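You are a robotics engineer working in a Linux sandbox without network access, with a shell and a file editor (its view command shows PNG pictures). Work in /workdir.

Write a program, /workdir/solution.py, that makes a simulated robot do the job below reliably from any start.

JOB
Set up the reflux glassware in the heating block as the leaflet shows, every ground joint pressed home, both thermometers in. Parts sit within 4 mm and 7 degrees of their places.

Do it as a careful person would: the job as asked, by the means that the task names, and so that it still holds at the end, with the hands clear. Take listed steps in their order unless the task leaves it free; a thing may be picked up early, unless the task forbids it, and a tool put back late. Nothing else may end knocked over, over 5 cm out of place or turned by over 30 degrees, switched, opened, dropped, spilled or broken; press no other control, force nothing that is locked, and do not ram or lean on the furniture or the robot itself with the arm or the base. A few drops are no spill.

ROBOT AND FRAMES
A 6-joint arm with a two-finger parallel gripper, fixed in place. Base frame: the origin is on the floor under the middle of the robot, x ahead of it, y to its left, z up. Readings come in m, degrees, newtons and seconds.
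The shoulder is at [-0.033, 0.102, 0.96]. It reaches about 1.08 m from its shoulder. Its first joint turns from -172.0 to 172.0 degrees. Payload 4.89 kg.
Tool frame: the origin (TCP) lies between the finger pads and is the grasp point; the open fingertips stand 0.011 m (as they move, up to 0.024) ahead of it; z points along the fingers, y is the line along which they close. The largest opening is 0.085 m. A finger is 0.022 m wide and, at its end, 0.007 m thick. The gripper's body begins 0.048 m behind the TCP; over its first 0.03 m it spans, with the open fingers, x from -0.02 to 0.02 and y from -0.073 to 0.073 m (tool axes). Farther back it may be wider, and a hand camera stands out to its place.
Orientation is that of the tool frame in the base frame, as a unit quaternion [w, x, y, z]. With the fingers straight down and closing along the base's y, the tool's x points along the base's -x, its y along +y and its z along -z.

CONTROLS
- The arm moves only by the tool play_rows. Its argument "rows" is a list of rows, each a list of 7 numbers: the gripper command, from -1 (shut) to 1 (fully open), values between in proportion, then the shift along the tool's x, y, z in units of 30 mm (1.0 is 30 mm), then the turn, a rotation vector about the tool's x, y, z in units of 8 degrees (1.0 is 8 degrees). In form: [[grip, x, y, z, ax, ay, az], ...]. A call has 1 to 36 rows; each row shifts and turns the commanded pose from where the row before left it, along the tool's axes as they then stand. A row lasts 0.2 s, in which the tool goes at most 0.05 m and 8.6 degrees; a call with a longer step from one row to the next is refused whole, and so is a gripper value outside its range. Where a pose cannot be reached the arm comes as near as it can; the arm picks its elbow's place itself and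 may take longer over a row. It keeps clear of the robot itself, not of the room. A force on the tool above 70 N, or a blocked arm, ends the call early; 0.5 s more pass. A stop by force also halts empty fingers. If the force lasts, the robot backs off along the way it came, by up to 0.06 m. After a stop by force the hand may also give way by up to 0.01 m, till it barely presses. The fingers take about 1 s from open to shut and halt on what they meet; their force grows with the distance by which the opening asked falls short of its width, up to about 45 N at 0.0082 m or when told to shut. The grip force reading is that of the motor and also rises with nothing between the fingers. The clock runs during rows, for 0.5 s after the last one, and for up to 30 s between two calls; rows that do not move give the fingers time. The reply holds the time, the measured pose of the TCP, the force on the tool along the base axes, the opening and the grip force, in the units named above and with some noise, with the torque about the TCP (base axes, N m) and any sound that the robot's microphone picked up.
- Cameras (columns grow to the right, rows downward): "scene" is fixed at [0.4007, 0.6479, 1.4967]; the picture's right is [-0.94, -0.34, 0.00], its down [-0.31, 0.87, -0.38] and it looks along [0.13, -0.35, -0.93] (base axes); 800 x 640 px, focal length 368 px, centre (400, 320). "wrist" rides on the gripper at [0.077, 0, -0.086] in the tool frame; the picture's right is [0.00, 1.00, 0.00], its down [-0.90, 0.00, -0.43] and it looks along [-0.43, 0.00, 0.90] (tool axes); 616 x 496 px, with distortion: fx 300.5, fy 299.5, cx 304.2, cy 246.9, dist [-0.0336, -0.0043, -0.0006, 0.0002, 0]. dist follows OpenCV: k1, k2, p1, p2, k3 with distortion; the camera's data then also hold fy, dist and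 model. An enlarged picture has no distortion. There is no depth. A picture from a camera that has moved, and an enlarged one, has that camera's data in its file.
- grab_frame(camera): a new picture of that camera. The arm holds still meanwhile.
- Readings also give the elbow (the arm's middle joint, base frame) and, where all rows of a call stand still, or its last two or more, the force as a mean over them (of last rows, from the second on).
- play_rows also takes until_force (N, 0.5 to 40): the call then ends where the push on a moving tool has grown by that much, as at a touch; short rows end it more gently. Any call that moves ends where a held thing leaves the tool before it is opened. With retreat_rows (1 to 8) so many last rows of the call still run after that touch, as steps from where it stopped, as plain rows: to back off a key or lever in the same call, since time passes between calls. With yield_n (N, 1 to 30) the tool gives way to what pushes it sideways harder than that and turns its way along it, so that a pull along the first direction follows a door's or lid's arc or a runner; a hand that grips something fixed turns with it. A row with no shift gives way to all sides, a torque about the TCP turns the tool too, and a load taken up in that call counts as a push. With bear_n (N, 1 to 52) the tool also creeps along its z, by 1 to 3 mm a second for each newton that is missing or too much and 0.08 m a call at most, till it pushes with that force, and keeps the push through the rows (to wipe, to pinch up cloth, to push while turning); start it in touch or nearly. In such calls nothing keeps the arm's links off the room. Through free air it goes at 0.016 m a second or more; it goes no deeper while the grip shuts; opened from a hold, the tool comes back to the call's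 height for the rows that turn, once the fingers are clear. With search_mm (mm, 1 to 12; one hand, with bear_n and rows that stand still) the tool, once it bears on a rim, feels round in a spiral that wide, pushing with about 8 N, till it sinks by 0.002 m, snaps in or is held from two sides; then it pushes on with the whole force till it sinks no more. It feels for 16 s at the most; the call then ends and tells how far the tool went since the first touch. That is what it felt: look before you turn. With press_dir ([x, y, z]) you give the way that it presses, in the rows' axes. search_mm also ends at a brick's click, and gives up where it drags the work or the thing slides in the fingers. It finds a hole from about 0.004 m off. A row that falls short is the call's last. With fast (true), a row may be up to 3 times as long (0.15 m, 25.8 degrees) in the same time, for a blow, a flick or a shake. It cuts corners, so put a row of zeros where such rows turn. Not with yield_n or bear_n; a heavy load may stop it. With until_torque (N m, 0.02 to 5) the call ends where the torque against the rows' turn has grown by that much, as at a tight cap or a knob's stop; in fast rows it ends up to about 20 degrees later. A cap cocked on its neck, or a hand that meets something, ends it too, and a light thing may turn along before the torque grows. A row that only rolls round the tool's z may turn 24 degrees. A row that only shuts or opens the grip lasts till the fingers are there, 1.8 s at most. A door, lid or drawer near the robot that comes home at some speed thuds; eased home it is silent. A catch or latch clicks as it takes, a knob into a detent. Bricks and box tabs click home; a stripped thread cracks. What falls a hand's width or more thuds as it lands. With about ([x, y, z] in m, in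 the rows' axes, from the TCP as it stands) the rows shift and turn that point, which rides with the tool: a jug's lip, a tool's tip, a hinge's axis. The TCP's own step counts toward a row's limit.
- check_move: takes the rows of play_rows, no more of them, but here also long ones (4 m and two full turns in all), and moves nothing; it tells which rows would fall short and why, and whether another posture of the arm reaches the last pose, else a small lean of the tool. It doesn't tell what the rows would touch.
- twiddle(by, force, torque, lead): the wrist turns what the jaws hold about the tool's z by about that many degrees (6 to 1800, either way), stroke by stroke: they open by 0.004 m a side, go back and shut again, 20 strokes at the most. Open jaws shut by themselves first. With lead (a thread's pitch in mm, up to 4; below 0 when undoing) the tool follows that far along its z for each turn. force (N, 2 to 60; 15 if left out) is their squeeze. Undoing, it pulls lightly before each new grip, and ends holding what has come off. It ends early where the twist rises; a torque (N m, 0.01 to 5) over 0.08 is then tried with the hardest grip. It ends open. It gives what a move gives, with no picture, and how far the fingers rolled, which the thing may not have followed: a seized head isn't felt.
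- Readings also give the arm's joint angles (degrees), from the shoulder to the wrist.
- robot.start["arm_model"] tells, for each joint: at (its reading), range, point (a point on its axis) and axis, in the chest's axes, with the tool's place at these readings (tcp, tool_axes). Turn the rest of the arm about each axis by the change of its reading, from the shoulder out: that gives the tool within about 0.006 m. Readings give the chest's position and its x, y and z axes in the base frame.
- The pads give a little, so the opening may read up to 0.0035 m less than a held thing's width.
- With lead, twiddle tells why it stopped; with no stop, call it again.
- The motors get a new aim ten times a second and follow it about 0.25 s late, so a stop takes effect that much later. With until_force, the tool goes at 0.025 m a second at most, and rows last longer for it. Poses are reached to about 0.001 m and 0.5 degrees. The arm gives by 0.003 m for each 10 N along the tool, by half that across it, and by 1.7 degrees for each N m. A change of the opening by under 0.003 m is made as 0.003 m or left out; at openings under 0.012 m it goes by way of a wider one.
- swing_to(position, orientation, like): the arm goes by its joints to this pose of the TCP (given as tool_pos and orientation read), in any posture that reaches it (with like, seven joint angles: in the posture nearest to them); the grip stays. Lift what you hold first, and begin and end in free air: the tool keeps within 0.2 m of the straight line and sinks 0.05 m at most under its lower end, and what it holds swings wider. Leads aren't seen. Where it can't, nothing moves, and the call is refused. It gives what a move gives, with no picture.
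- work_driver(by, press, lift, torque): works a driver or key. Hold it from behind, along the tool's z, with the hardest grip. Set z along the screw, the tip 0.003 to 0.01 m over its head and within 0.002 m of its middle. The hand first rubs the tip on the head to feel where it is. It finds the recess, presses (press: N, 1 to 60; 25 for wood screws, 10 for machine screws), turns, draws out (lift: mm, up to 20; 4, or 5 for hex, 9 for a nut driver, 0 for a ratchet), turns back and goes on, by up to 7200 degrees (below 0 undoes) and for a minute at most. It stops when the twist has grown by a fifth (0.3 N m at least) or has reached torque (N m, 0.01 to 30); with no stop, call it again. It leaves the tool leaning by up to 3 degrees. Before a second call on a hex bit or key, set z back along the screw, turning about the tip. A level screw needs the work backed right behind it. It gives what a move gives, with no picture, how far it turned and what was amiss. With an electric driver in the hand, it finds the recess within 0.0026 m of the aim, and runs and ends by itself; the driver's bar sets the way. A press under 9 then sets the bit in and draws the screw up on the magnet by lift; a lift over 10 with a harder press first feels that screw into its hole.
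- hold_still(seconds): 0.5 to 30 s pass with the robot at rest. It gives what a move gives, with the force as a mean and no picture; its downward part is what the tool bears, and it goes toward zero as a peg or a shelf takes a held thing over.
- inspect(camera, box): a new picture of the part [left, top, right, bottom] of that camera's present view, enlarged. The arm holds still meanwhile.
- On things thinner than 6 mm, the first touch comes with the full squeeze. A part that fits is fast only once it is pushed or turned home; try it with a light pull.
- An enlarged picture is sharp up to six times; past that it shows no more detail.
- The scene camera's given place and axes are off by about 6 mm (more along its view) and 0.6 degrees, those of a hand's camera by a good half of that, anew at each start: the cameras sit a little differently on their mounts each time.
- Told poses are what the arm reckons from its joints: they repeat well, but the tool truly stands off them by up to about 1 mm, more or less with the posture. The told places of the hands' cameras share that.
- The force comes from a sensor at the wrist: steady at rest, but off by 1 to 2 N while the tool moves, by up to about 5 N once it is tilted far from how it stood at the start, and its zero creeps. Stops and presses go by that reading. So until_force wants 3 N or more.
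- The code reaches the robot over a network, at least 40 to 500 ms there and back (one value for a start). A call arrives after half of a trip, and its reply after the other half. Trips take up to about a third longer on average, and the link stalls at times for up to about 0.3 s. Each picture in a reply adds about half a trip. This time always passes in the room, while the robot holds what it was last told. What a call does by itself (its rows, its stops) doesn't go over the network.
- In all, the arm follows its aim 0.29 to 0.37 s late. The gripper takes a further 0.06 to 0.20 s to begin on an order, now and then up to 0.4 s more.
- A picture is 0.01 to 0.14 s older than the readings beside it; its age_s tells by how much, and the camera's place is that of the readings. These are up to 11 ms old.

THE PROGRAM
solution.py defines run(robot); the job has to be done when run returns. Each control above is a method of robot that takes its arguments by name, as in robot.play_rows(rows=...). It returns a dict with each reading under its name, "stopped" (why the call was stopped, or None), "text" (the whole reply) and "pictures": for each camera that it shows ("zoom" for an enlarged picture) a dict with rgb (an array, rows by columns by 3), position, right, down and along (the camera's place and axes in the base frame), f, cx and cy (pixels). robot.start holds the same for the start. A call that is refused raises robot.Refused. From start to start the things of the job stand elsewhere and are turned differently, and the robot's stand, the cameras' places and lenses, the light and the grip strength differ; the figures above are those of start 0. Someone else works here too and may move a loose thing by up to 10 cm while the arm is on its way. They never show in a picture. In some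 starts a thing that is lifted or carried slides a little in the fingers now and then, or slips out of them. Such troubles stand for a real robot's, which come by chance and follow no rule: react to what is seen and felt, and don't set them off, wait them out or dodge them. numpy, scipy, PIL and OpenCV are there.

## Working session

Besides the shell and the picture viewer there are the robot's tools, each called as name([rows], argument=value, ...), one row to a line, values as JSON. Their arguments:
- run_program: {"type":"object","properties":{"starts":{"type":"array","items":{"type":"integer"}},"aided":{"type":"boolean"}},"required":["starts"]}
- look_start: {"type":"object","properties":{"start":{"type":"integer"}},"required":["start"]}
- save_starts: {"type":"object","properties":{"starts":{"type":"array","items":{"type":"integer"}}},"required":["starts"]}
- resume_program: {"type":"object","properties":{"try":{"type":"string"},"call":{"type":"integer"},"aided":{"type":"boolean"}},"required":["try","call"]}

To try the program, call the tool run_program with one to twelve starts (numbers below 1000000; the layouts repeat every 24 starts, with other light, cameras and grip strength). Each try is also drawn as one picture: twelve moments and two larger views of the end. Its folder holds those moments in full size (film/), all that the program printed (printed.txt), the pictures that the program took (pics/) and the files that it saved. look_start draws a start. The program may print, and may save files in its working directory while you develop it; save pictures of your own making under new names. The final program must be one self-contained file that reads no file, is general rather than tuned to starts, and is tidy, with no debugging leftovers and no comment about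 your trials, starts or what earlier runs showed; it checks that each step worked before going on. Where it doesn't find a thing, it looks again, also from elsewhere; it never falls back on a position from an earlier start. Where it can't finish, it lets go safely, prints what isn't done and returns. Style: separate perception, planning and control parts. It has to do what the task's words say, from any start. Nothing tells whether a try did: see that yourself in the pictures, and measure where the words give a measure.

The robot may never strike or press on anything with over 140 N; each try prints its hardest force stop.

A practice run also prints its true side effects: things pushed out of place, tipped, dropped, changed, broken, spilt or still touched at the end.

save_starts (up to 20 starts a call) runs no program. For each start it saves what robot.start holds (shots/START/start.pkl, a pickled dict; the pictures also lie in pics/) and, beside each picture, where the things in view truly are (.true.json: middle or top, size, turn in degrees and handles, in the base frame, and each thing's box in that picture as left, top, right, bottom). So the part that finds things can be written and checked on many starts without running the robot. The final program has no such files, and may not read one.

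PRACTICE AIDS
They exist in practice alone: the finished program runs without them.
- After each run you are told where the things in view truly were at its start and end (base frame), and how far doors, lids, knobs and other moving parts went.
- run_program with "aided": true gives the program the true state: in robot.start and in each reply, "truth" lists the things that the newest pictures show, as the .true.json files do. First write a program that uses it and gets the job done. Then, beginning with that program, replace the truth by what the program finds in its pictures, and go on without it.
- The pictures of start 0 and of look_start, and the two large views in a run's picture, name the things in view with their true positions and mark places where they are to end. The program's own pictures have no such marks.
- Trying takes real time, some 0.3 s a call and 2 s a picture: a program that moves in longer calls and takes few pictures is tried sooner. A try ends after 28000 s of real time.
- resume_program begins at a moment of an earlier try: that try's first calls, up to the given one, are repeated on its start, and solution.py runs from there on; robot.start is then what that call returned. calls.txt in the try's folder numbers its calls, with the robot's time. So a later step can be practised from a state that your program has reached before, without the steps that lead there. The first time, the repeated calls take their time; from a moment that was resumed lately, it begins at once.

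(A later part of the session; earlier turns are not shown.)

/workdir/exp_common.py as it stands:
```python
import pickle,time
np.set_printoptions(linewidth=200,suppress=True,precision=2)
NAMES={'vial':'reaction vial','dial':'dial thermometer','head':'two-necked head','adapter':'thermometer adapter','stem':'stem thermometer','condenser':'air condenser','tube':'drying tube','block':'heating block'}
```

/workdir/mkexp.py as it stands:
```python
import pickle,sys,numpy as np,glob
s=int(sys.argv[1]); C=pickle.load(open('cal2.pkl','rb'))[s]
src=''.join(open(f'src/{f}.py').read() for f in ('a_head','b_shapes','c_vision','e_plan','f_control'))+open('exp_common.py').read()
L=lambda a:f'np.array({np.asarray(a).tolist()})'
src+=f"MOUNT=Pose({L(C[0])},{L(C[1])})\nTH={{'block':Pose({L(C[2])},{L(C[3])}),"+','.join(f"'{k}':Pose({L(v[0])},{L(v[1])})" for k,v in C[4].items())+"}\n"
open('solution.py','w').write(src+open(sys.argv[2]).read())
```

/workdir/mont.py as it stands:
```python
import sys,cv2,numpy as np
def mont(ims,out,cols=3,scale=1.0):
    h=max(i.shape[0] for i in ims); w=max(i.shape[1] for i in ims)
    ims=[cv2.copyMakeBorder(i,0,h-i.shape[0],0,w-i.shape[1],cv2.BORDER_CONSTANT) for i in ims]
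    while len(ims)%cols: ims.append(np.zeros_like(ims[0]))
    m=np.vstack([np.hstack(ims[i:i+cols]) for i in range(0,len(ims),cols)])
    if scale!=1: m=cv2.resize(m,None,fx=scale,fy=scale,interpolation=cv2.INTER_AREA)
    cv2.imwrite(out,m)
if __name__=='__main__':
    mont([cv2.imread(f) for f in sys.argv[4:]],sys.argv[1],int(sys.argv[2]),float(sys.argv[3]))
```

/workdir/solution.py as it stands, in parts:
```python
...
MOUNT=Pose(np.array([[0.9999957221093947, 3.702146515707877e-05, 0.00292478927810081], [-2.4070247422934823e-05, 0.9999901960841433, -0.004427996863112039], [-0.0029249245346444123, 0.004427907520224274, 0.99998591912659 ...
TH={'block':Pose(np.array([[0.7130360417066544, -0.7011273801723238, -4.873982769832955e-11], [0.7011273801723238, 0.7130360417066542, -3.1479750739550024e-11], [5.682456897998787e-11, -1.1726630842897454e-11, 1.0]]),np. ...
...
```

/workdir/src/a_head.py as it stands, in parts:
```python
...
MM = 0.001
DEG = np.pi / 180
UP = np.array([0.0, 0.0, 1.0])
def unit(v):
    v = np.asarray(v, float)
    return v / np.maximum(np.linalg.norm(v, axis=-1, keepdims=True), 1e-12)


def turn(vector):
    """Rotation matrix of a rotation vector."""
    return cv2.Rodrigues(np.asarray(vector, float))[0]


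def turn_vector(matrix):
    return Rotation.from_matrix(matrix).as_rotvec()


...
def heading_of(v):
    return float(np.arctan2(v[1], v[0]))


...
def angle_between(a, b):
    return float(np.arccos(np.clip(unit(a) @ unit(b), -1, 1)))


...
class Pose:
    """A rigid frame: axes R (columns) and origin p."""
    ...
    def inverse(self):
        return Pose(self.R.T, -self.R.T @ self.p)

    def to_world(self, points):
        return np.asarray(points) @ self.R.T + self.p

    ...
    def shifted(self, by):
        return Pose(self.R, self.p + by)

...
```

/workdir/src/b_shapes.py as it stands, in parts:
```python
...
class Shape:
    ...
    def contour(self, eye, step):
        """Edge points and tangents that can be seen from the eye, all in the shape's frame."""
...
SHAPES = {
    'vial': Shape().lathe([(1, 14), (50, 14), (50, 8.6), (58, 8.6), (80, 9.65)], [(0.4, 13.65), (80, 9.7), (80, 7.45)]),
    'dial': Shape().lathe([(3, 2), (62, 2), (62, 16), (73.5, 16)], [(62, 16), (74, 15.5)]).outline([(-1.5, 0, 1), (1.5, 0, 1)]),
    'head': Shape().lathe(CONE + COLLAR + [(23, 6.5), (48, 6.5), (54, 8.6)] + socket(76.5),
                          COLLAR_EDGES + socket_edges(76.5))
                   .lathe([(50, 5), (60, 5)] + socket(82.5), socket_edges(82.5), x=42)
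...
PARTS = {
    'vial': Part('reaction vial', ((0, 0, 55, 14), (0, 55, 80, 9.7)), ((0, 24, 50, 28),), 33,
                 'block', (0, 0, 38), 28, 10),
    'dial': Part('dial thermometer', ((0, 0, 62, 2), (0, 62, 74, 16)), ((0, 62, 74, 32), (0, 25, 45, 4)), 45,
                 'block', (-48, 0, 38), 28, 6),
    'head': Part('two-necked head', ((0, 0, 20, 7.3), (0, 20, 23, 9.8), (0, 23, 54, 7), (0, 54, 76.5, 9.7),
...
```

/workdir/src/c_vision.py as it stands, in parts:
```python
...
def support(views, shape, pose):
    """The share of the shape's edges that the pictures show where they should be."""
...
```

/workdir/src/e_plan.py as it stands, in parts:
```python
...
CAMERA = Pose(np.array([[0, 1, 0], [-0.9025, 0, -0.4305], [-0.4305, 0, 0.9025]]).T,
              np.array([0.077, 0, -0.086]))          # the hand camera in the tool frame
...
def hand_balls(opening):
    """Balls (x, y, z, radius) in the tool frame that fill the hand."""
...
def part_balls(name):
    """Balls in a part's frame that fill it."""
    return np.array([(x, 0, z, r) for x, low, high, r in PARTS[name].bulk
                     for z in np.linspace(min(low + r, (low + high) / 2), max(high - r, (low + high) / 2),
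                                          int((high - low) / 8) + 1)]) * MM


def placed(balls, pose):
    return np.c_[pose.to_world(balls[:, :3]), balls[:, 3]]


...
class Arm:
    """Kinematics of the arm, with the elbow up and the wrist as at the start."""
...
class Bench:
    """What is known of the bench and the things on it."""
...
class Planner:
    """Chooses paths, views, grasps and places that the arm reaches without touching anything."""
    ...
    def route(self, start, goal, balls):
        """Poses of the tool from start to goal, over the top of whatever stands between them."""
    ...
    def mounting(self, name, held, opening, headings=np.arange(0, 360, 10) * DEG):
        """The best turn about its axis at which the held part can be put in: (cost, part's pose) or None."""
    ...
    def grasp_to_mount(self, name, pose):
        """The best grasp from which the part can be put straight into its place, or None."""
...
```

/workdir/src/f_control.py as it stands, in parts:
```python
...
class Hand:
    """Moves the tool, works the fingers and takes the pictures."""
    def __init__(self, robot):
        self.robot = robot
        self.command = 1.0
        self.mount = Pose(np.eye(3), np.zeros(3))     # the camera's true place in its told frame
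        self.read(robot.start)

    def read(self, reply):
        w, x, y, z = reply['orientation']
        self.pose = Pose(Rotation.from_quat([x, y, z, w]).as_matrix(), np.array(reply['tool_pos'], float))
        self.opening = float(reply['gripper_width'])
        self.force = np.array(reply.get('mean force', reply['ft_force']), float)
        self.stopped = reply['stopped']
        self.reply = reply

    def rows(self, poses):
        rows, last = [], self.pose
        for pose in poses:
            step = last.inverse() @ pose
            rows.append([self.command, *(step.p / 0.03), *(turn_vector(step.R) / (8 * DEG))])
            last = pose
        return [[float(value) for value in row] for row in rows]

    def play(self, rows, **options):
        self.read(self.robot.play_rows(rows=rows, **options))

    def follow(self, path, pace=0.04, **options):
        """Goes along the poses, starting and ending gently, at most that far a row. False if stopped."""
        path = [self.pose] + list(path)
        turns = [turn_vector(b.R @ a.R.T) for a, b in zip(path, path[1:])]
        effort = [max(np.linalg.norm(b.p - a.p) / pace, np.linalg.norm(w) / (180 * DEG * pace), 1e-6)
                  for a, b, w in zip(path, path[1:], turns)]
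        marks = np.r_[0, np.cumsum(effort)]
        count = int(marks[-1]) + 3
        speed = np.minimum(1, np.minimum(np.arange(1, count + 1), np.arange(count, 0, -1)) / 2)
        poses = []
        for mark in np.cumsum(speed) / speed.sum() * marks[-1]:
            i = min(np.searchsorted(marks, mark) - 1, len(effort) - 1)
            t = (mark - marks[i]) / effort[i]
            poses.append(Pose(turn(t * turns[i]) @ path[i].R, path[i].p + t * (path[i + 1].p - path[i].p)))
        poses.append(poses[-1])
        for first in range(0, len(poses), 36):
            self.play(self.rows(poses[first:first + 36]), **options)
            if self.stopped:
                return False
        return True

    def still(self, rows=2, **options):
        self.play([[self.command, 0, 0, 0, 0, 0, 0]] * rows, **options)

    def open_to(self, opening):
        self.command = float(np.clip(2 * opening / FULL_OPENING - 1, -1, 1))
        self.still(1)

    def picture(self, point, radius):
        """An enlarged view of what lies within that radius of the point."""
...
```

run_program(starts=[10], aided=true)

```text
start 10: the program ran to its end; ended at 53 s after 39 calls; force stops 0; side effects: none; picture: runs/009_start10/film.png
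truly, at the start (base frame, m): heating block middle [0.558, 0.432, 0.759], turned 45.0 degrees; reaction vial middle [0.67, 0.63, 0.78], turned 85.0 degrees; stem thermometer middle [0.822, 0.387, 0.831], turned -48.0 degrees; dial thermometer middle [0.663, 0.528, 0.75], turned 29.0 degrees; two-necked head middle [0.775, 0.299, 0.749], turned 146.0 degrees; thermometer adapter middle [0.733, 0.594, 0.751], turned 150.0 degrees; air condenser middle [0.459, 0.674, 0.811], turned -34.0 degrees; drying tube middle [0.451, 0.531, 0.75], turned 27.0 degrees; glassware stand middle [0.504, 0.643, 0.757], turned -34.0 degrees
truly, at the end (base frame, m): heating block middle [0.558, 0.432, 0.759], turned 45.0 degrees; reaction vial middle [0.67, 0.63, 0.78], turned 85.0 degrees; stem thermometer middle [0.822, 0.387, 0.831], turned -48.0 degrees; dial thermometer middle [0.663, 0.528, 0.75], turned 29.0 degrees; two-necked head middle [0.775, 0.299, 0.749], turned 146.0 degrees; thermometer adapter middle [0.733, 0.594, 0.751], turned 150.0 degrees; air condenser middle [0.459, 0.674, 0.811], turned -34.0 degrees; drying tube middle [0.451, 0.531, 0.75], turned 27.0 degrees; glassware stand middle [0.504, 0.643, 0.757], turned -34.0 degrees
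big [-0.2 -0.5 -0.2] [0. 0. 0.]
big [-0.1 -0.4 -0.4] [0. 0. 0.]
big [ 0.2 -0.3 -0.4] [0. 0. 0.]
big [ 0.2 -0.1 -0.6] [0. 0. 0.]
big [-0.1 -0.4  0. ] [0. 0. 0.]
big [ 0.   0.  -0.6] [0. 0. 0.]
uf [ 0.1  0.3 -0.2] [0. 0. 0.]
uf [ 0.2 -0.1 -0.2] [0. 0. 0.]
uf [ 0.6  0.1 -0.3] [0. 0. 0.]
uf [-0.1  0.2  0. ] [0. 0. 0.]
uf [ 0.3 -0.5 -0.3] [0. 0. 0.]
uf [ 0.2 -0.2 -0.5] [0. 0. 0.]
0.3mm [ 0.3 -0.2 -0.6] [0. 0. 0.]
0.3mm [ 0.3 -0.2 -0.6] [0. 0. 0.]
0.3mm [ 0.4  0.8 -0.6] [0. 0. 0.]
0.3mm [ 0.4  0.7 -0.6] [0. 0. 0.]
0.3mm [ 0.4  0.8 -0.6] [0. 0. 0.]
0.3mm [ 0.5  1.9 -0.6] [0. 0. 0.]
0.3mm [ 0.5  1.9 -0.6] [0. 0. 0.]
0.3mm [ 0.5  1.9 -0.6] [0. 0. 0.]
0.9mm z [ 0.5  1.9 -0.6] [0. 0. 0.]
0.9mm z [ 0.4  2.1 -1.5] [0. 0. 0.]
0.9mm z [ 0.2  1.9 -2.4] [0. 0. 0.]
0.9mm z [ 0.3  1.9 -3.6] [0. 0. 0.]
0.9mm z [ 0.4  1.9 -4.4] [0. 0. 0.]
0.9mm z [ 0.3  2.1 -5.6] [0. 0. 0.]
clock: 52.5
tool_pos: [0.3855, 0.5001, 1.0489]
orientation: [0.0, -0.001, 1.0, 0.0]
ft_force: [0.6, 0.4, 0.3]
mean force: [0.31, 0.36, 0.16]
ft_torque: [-0.06, 0.07, 0.0]
gripper_width: 0.0851
grip_force: 0.1
joint angles: [44.0, 13.4, 0.0, 88.7, 102.1, 90.0, 43.9]
elbow: [0.1261, 0.0729, 1.3729]
joints allow a turn about the tool's z of: [130.0, -220.0]
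chest position: [0.0001, 0.0001, 0.9599]
chest axes: [[1.0, 0.0, 0.0], [0.0, 1.0, 0.0], [0.0, 0.0, 1.0]]
```

```bash
cd /workdir; python3 - <<'EOF'
s=open('src/f_control.py').read()
s=s.replace("""        self.read(robot.start)

""","""        self.read(robot.start)
        self.aim = self.pose                          # the commanded pose, from which rows count

""")
s=s.replace('''    def rows(self, poses):
        rows, last = [], self.pose
        for pose in poses:
            step = last.inverse() @ pose
            rows.append([self.command, *(step.p / 0.03), *(turn_vector(step.R) / (8 * DEG))])
            last = pose
        return [[float(value) for value in row] for row in rows]

    def play(self, rows, **options):
        self.read(self.robot.play_rows(rows=rows, **options))
''','''    def play(self, poses, **options):
        """One call with a row to each pose."""
        rows = []
        for last, pose in zip([self.aim] + poses, poses):
            step = last.inverse() @ pose
            rows.append([self.command, *(step.p / 0.03), *(turn_vector(step.R) / (8 * DEG))])
        begun = self.aim
        self.read(self.robot.play_rows(rows=[[float(value) for value in row] for row in rows], **options))
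        self.aim = poses[-1]
        miss = self.pose.p - self.aim.p
        twist = turn_vector(self.pose.R @ self.aim.R.T)
        way = self.aim.p - begun.p
        if self.stopped and 'until_force' in options and np.linalg.norm(twist) < 2 * DEG and way.any():
            self.aim = self.aim.shifted(unit(way) * (miss @ unit(way)))
        elif self.stopped or 'bear_n' in options or 'yield_n' in options or np.linalg.norm(miss) > 4 * MM:
            self.aim = self.pose
        elif np.linalg.norm(way) > 0.02 and not options:
            self.aim = Pose(turn(0.4 * twist) @ self.aim.R, self.aim.p + 0.4 * miss)
''')
s=s.replace("path = [self.pose] + list(path)","path = [self.aim] + list(path)").replace("self.play(self.rows(poses[first:first + 36]), **options)","self.play(poses[first:first + 36], **options)")
s=s.replace("self.play([[self.command, 0, 0, 0, 0, 0, 0]] * rows, **options)","self.play([self.aim] * rows, **options)")
open('src/f_control.py','w').write(s)
s=open('src/b_shapes.py').read()
s=s.replace("(0, 0, 38), 28, 10)","(0, 0, 38), 30, 10)").replace("(-48, 0, 38), 28, 6)","(-48, 0, 38), 30, 6)").replace("28),), 33,","28),), 35,")
open('src/b_shapes.py','w').write(s)
EOF
cat >> exp_common.py <<'EOF'
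_fit=fit; _n=[0]; FITS=[]
def _overlay(view,shape,p0,p1):
    im=(255*(view.rgb[...,::-1]/255.)**0.7).astype(np.uint8).copy()
    for pose,c in ((p0,(0,255,0)),(p1,(255,0,255))):
        _,px,_=view.contour(shape,pose,1.5*MM)
        for u,v in px:
            if abs(u)<5000 and abs(v)<5000: cv2.circle(im,(int(u*16),int(v*16)),12,c,-1,cv2.LINE_AA,4)
    return im
def fit(views,shape,pose,*a,**k):
    p=_fit(views,shape,pose,*a,**k)
    name=[n for n in SHAPES if SHAPES[n] is shape]; name=name[0] if name else 'x'
    for i,v in enumerate(views): cv2.imwrite(f'fit_{_n[0]:03d}_{name}_{i}.jpg',_overlay(v,shape,pose,p))
    _n[0]+=1
    return p
EOF
cat > exp1.py <<'EOF'
def run(robot):
    hand=Hand(robot); hand.mount=MOUNT; arm=Arm(robot.start); bench=Bench(TH['block'].p[2],dict(TH)); pl=Planner(arm,bench)
    def say(tag,ref=None):
        d='' if ref is None else f'{(hand.pose.p-ref.p)/MM} {turn_vector(hand.pose.R@ref.R.T)/DEG}'
        extra={k:v for k,v in hand.reply.items() if not k.startswith('stopped') and k not in ('text','clock','tool_pos','orientation','ft_force','ft_torque','gripper_width','grip_force','joint angles','elbow','chest position','chest axes','truth','pictures','mean force',"joints allow a turn about the tool's z of")}
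        print(tag,d,'F',hand.force,'w %.1f'%(hand.opening/MM),(hand.stopped or '')[:30],extra or '')
    def go(pose,balls):
        hand.follow(pl.route(hand.aim,pose,balls))
    def truth(name):
        r=robot.grab_frame(camera='wrist'); print('   ',[(t['centre'],t['yaw'],t['tilt'],t['foot_top_z']) for t in r['truth'] if t['name']==NAMES[name]])
    for name in ['vial','dial','head']:
        part=PARTS[name]; t=time.time()
        cost,g=pl.grasp_to_mount(name,bench.things[name]); print(name,'plan %.1fs cost %.2f'%(time.time()-t,cost),'lean',angle_between(g.tool.axis,-UP)/DEG)
        hand.open_to(g.opening); pre=g.tool.shifted(g.entry)
        go(pre,hand_balls(g.opening)); say('pre',pre)
        hand.follow([g.tool],0.01,until_force=6); say('at',g.tool)
        held=hand.pose.inverse()@bench.things[name]
        hand.open_to(0); say('shut',g.tool)
        del bench.things[name]
        hand.follow([hand.aim.shifted(UP*0.05)],0.02); say('lift')
        balls=np.vstack([hand_balls(g.width),placed(part_balls(name),held)])
        _,seat=pl.mounting(name,held,g.width+10*MM); print('seat heading',heading_of(seat.R[:,0])/DEG)
        hov=seat.shifted(UP*(part.depth*MM+0.012))
        go(hov@held.inverse(),balls); say('hover',hov@held.inverse())
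        v=hand.picture(hov.to_world([0,0,part.length*0.4]),part.length*0.62)
        tool=v.told@CAMERA.inverse()
        p=fit([v],SHAPES[name],tool@held,[1*MM,1*MM,1*MM,1*DEG,2*DEG,1*DEG],tool.R,part.middle,reaches=(1.5,1,.7,.5,.5))
        h2=tool.inverse()@p; print('  inhand d',(h2.p-held.p)/MM,np.cross(held.axis,h2.axis)/DEG,support([v],SHAPES[name],p))
        end=seat@held.inverse()
        hand.follow([end.shifted(UP*(part.depth*MM+0.004))],0.01); say('above',end)
        hand.follow([end.shifted(-UP*0.008)],0.004,until_force=5); say('down',end)
        if (hand.pose.p-end.p)[2]>0.008: return
        if name=='head':
            truth(name)
            for k in (10,15,20,25,30):
                hand.follow([hand.aim.shifted(-UP*0.016)],0.002,until_force=k); say(f'push {k}',end)
            truth(name)
            hand.follow([hand.aim.shifted(UP*0.008)],0.002,until_force=4); say('pull',end)
            hand.follow([hand.aim.shifted(-UP*0.016)],0.002,until_force=5); say(f'push',end)
        hand.open_to(g.width+12*MM); say('open')
        hand.follow([hand.aim.shifted(-hand.pose.axis*0.07)],0.02)
        bench.things[name]=seat
        truth(name)
EOF
python3 mkexp.py 10 exp1.py
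```

```text
(no output)
```

run_program(starts=[10], aided=true)

```text
start 10: the program ran to its end; ended at 19 s after 9 calls; force stops 0; side effects: reaction vial is still touched; picture: runs/010_start10/film.png
truly, at the start (base frame, m): heating block middle [0.558, 0.432, 0.759], turned 45.0 degrees; reaction vial middle [0.67, 0.63, 0.78], turned 85.0 degrees; stem thermometer middle [0.822, 0.387, 0.831], turned -48.0 degrees; dial thermometer middle [0.663, 0.528, 0.75], turned 29.0 degrees; two-necked head middle [0.775, 0.299, 0.749], turned 146.0 degrees; thermometer adapter middle [0.733, 0.594, 0.751], turned 150.0 degrees; air condenser middle [0.459, 0.674, 0.811], turned -34.0 degrees; drying tube middle [0.451, 0.531, 0.75], turned 27.0 degrees; glassware stand middle [0.504, 0.643, 0.757], turned -34.0 degrees
truly, at the end (base frame, m): heating block middle [0.558, 0.432, 0.759], turned 45.0 degrees; reaction vial middle [0.558, 0.432, 0.816], turned 128.0 degrees; stem thermometer middle [0.822, 0.387, 0.831], turned -48.0 degrees; dial thermometer middle [0.663, 0.528, 0.75], turned 29.0 degrees; two-necked head middle [0.775, 0.299, 0.749], turned 146.0 degrees; thermometer adapter middle [0.733, 0.594, 0.751], turned 150.0 degrees; air condenser middle [0.459, 0.674, 0.811], turned -34.0 degrees; drying tube middle [0.451, 0.531, 0.75], turned 27.0 degrees; glassware stand middle [0.504, 0.643, 0.757], turned -34.0 degrees; glassware stand middle [0.808, 0.404, 0.765], turned -48.0 degrees; leaflet middle [0.744, 0.839, 0.873], turned -37.0 degrees
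vial plan 0.8s cost 0.18 lean 0.20383239372902012
pre [ 0.21 -1.03  0.2 ] [-0.19  0.01 -0.23] F [0.  0.2 1.1] w 41.6  
at [ 0.31 -0.13  0.2 ] [-0.19  0.01 -0.23] F [ 0.4 -0.1  0.6] w 41.6  
shut [ 0.41 -0.13  0.4 ] [-0.19  0.01  0.18] F [0.24 0.07 0.64] w 27.5  
lift  F [ 0.6  0.4 -0.2] w 27.5  
seat heading 44.51752399524243
hover [-0.11 -0.14 -0.76] [ 0.14 -0.19 -0.1 ] F [-0.1  0.3  0.4] w 27.5  
  inhand d [ 0.27 -1.    1.13] [ 0.21  0.48 -0.  ] 0.695135841852533
above [-0.01  0.36 33.64] [ 0.14 -0.19 -0.1 ] F [0.  0.4 0.3] w 27.5  
down [-0.61 -0.14 28.34] [ 0.06 -0.11 -0.18] F [-0.1 -0.1  0. ] w 27.5 stopped in row 4: the force on
```

```bash
cd /workdir; d=$(ls -d runs/* | tail -1); cut -c1-190 $d/printed.txt | head -22;  python3 mont.py v/a.png 3 1 $d/fit*.jpg
```

```text
vial plan 0.8s cost 0.18 lean 0.20383239372902012
pre [ 0.21 -1.03  0.2 ] [-0.19  0.01 -0.23] F [0.  0.2 1.1] w 41.6  
at [ 0.31 -0.13  0.2 ] [-0.19  0.01 -0.23] F [ 0.4 -0.1  0.6] w 41.6  
shut [ 0.41 -0.13  0.4 ] [-0.19  0.01  0.18] F [0.24 0.07 0.64] w 27.5  
lift  F [ 0.6  0.4 -0.2] w 27.5  
seat heading 44.51752399524243
hover [-0.11 -0.14 -0.76] [ 0.14 -0.19 -0.1 ] F [-0.1  0.3  0.4] w 27.5  
  inhand d [ 0.27 -1.    1.13] [ 0.21  0.48 -0.  ] 0.695135841852533
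above [-0.01  0.36 33.64] [ 0.14 -0.19 -0.1 ] F [0.  0.4 0.3] w 27.5  
down [-0.61 -0.14 28.34] [ 0.06 -0.11 -0.18] F [-0.1 -0.1  0. ] w 27.5 stopped in row 4: the force on 
```

View /workdir/v/a.png

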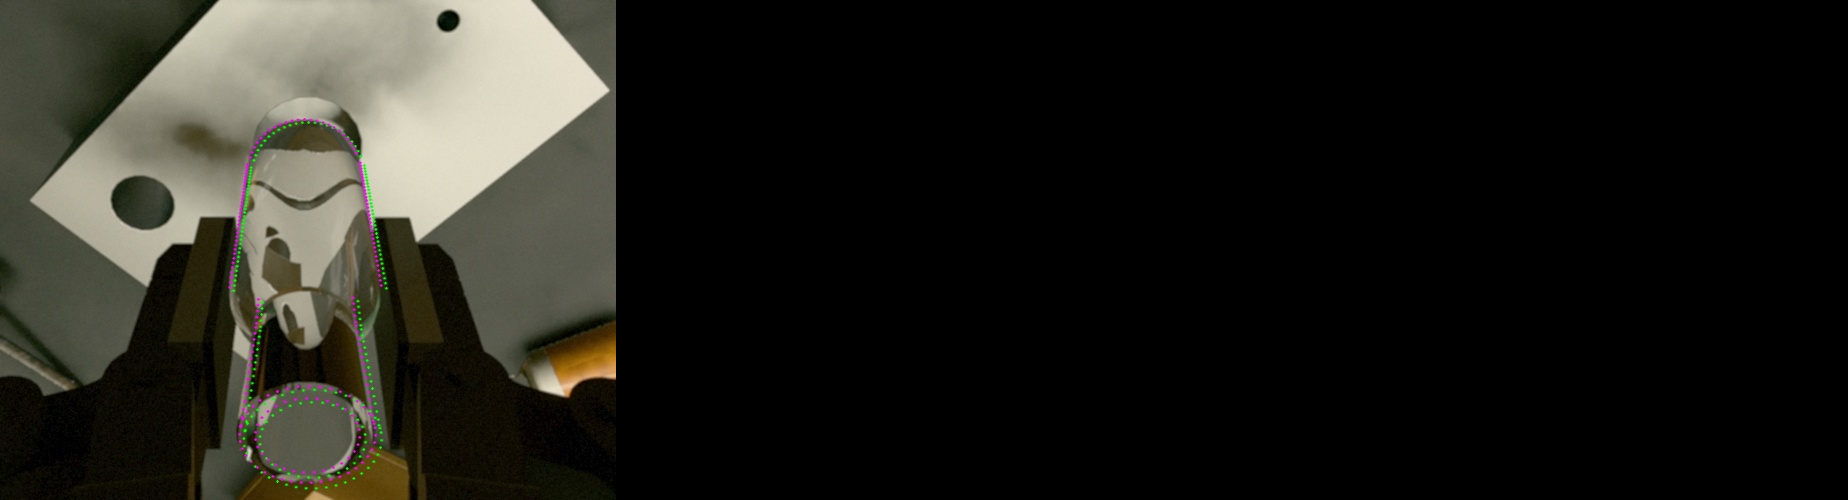

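```bash
cd /workdir; python3 - <<'EOF'
s=open('exp1.py').read()
s=s.replace("        end=seat@held.inverse()\n","        held=h2; end=seat@held.inverse()\n")
s=s.replace("        if (hand.pose.p-end.p)[2]>0.008: return\n","""        if (hand.pose.p-end.p)[2]>0.008:
            hand.still(2,bear_n=8,search_mm=4,press_dir=[float(x) for x in hand.pose.R.T@-UP]); say('search',end)
            hand.follow([hand.aim.shifted(-UP*0.04)],0.004,until_force=5); say('down',end)
        if (hand.pose.p-end.p)[2]>0.008: return
""")
open('exp1.py','w').write(s)
EOF
python3 mkexp.py 10 exp1.py
```

```text
(no output)
```

run_program(starts=[10], aided=true)

```text
start 10: the program ran to its end; ended at 68 s after 23 calls; force stops 0; side effects: dial thermometer is still touched; picture: runs/011_start10/film.png
truly, at the start (base frame, m): heating block middle [0.558, 0.432, 0.759], turned 45.0 degrees; reaction vial middle [0.67, 0.63, 0.78], turned 85.0 degrees; stem thermometer middle [0.822, 0.387, 0.831], turned -48.0 degrees; dial thermometer middle [0.663, 0.528, 0.75], turned 29.0 degrees; two-necked head middle [0.775, 0.299, 0.749], turned 146.0 degrees; thermometer adapter middle [0.733, 0.594, 0.751], turned 150.0 degrees; air condenser middle [0.459, 0.674, 0.811], turned -34.0 degrees; drying tube middle [0.451, 0.531, 0.75], turned 27.0 degrees; glassware stand middle [0.504, 0.643, 0.757], turned -34.0 degrees
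truly, at the end (base frame, m): heating block middle [0.558, 0.432, 0.759], turned 45.0 degrees; reaction vial middle [0.558, 0.431, 0.788], turned 129.0 degrees; stem thermometer middle [0.822, 0.387, 0.831], turned -48.0 degrees; dial thermometer middle [0.521, 0.393, 0.814], turned 144.0 degrees; two-necked head middle [0.775, 0.299, 0.749], turned 146.0 degrees; thermometer adapter middle [0.733, 0.594, 0.751], turned 150.0 degrees; air condenser middle [0.459, 0.674, 0.811], turned -34.0 degrees; drying tube middle [0.451, 0.531, 0.75], turned 27.0 degrees; glassware stand middle [0.504, 0.643, 0.757], turned -34.0 degrees; glassware stand middle [0.808, 0.404, 0.765], turned -48.0 degrees
vial plan 0.6s cost 0.18 lean 0.20383239372902012
pre [ 0.51 -0.33 -0.3 ] [-0.04 -0.06 -0.33] F [-0.2 -0.1  0.7] w 41.6  
at [ 0.01 -0.33  0.2 ] [-0.04 -0.06  0.18] F [ 0.2 -0.4  0.2] w 41.6  
shut [ 0.01 -0.33  0.3 ] [-0.04 -0.06  0.18] F [ 0.19 -0.27  0.39] w 27.5  
lift  F [ 0.4  0.  -0.6] w 27.5  
seat heading 44.51752399524243
hover [ 0.36 -0.09 -0.16] [-0.09  0.15 -0.02] F [ 0.1 -0.1 -0.2] w 27.5  
  inhand d [ 0.02 -0.71  1.74] [-0.18  1.23 -0.  ] 0.698276811653483
above [ 0.07  0.4  33.53] [ 0.06  0.09 -0.02] F [0.8 0.  0.2] w 27.5  
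down [ 0.27  0.2  -1.27] [ 0.14  0.01 -0.02] F [0.5 0.2 0.8] w 27.5 stopped in row 13: the force o 
open  F [0.22 0.01 0.54] w 39.6  
    [([0.558, 0.432, 0.788], 129.0, 0, [0.748, 0.828])]
dial plan 0.9s cost 0.18 lean 45.0
pre [-0.01  0.57 -0.31] [0.32 0.06 0.04] F [ 0.9 -0.3  1. ] w 45.5  
at [ 0.29 -0.03 -0.61] [-0.12  0.01  0.08] F [ 0.9 -0.5  1.3] w 45.5  
shut [ 0.29 -0.03 -0.41] [-0.21  0.07  0.11] F [ 0.66 -0.41  1.31] w 31.7  
lift  F [ 0.9 -0.5  0.5] w 31.7  
seat heading 154.51752399524244
hover [-0.21 -0.05 -0.2 ] [ 0.14  0.01 -0.23] F [ 1.7 -0.3  0.2] w 31.7  
  inhand d [-2.2   0.39  2.25] [-0.56  0.08  0.34] 0.7831835650152806
above [ 0.5  -0.43 33.83] [-0.21 -0.22  0.19] F [2.2 0.  0.4] w 31.7  
down [ 0.6  -0.23 28.33] [-0.2  -0.18  0.03] F [ 1.9 -0.5  1.5] w 31.7 stopped in row 4: the force on 
search [ 0.7   0.27 27.03] [-0.14 -0.41  0.84] F [ 1.63 -0.04  7.95] w 31.7  {'the tool went since the first touch': [0.0, 0.0007, -0.0012]}
down [ 0.7   0.97 26.83] [-0.01 -0.06  0.09] F [ 1.8 -0.5  1.1] w 31.7 stopped in row 3: the force on
```

```bash
cd /workdir; d=$(ls -d runs/* | tail -1); cut -c1-220 $d/printed.txt | head -24;  python3 mont.py v/a.png 3 1 $(ls $d/fit*.jpg | tail -2) $(ls $d/pics/*wrist.png | tail -1)
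```

```text
vial plan 0.6s cost 0.18 lean 0.20383239372902012
pre [ 0.51 -0.33 -0.3 ] [-0.04 -0.06 -0.33] F [-0.2 -0.1  0.7] w 41.6  
at [ 0.01 -0.33  0.2 ] [-0.04 -0.06  0.18] F [ 0.2 -0.4  0.2] w 41.6  
shut [ 0.01 -0.33  0.3 ] [-0.04 -0.06  0.18] F [ 0.19 -0.27  0.39] w 27.5  
lift  F [ 0.4  0.  -0.6] w 27.5  
seat heading 44.51752399524243
hover [ 0.36 -0.09 -0.16] [-0.09  0.15 -0.02] F [ 0.1 -0.1 -0.2] w 27.5  
  inhand d [ 0.02 -0.71  1.74] [-0.18  1.23 -0.  ] 0.698276811653483
above [ 0.07  0.4  33.53] [ 0.06  0.09 -0.02] F [0.8 0.  0.2] w 27.5  
down [ 0.27  0.2  -1.27] [ 0.14  0.01 -0.02] F [0.5 0.2 0.8] w 27.5 stopped in row 13: the force o 
open  F [0.22 0.01 0.54] w 39.6  
    [([0.558, 0.432, 0.788], 129.0, 0, [0.748, 0.828])]
dial plan 0.9s cost 0.18 lean 45.0
pre [-0.01  0.57 -0.31] [0.32 0.06 0.04] F [ 0.9 -0.3  1. ] w 45.5  
at [ 0.29 -0.03 -0.61] [-0.12  0.01  0.08] F [ 0.9 -0.5  1.3] w 45.5  
shut [ 0.29 -0.03 -0.41] [-0.21  0.07  0.11] F [ 0.66 -0.41  1.31] w 31.7  
lift  F [ 0.9 -0.5  0.5] w 31.7  
seat heading 154.51752399524244
hover [-0.21 -0.05 -0.2 ] [ 0.14  0.01 -0.23] F [ 1.7 -0.3  0.2] w 31.7  
  inhand d [-2.2   0.39  2.25] [-0.56  0.08  0.34] 0.7831835650152806
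above [ 0.5  -0.43 33.83] [-0.21 -0.22  0.19] F [2.2 0.  0.4] w 31.7  
down [ 0.6  -0.23 28.33] [-0.2  -0.18  0.03] F [ 1.9 -0.5  1.5] w 31.7 stopped in row 4: the force on 
search [ 0.7   0.27 27.03] [-0.14 -0.41  0.84] F [ 1.63 -0.04  7.95] w 31.7  {'the tool went since the first touch': [0.0, 0.0007, -0.0012]}
down [ 0.7   0.97 26.83] [-0.01 -0.06  0.09] F [ 1.8 -0.5  1.1] w 31.7 stopped in row 3: the force on 
```

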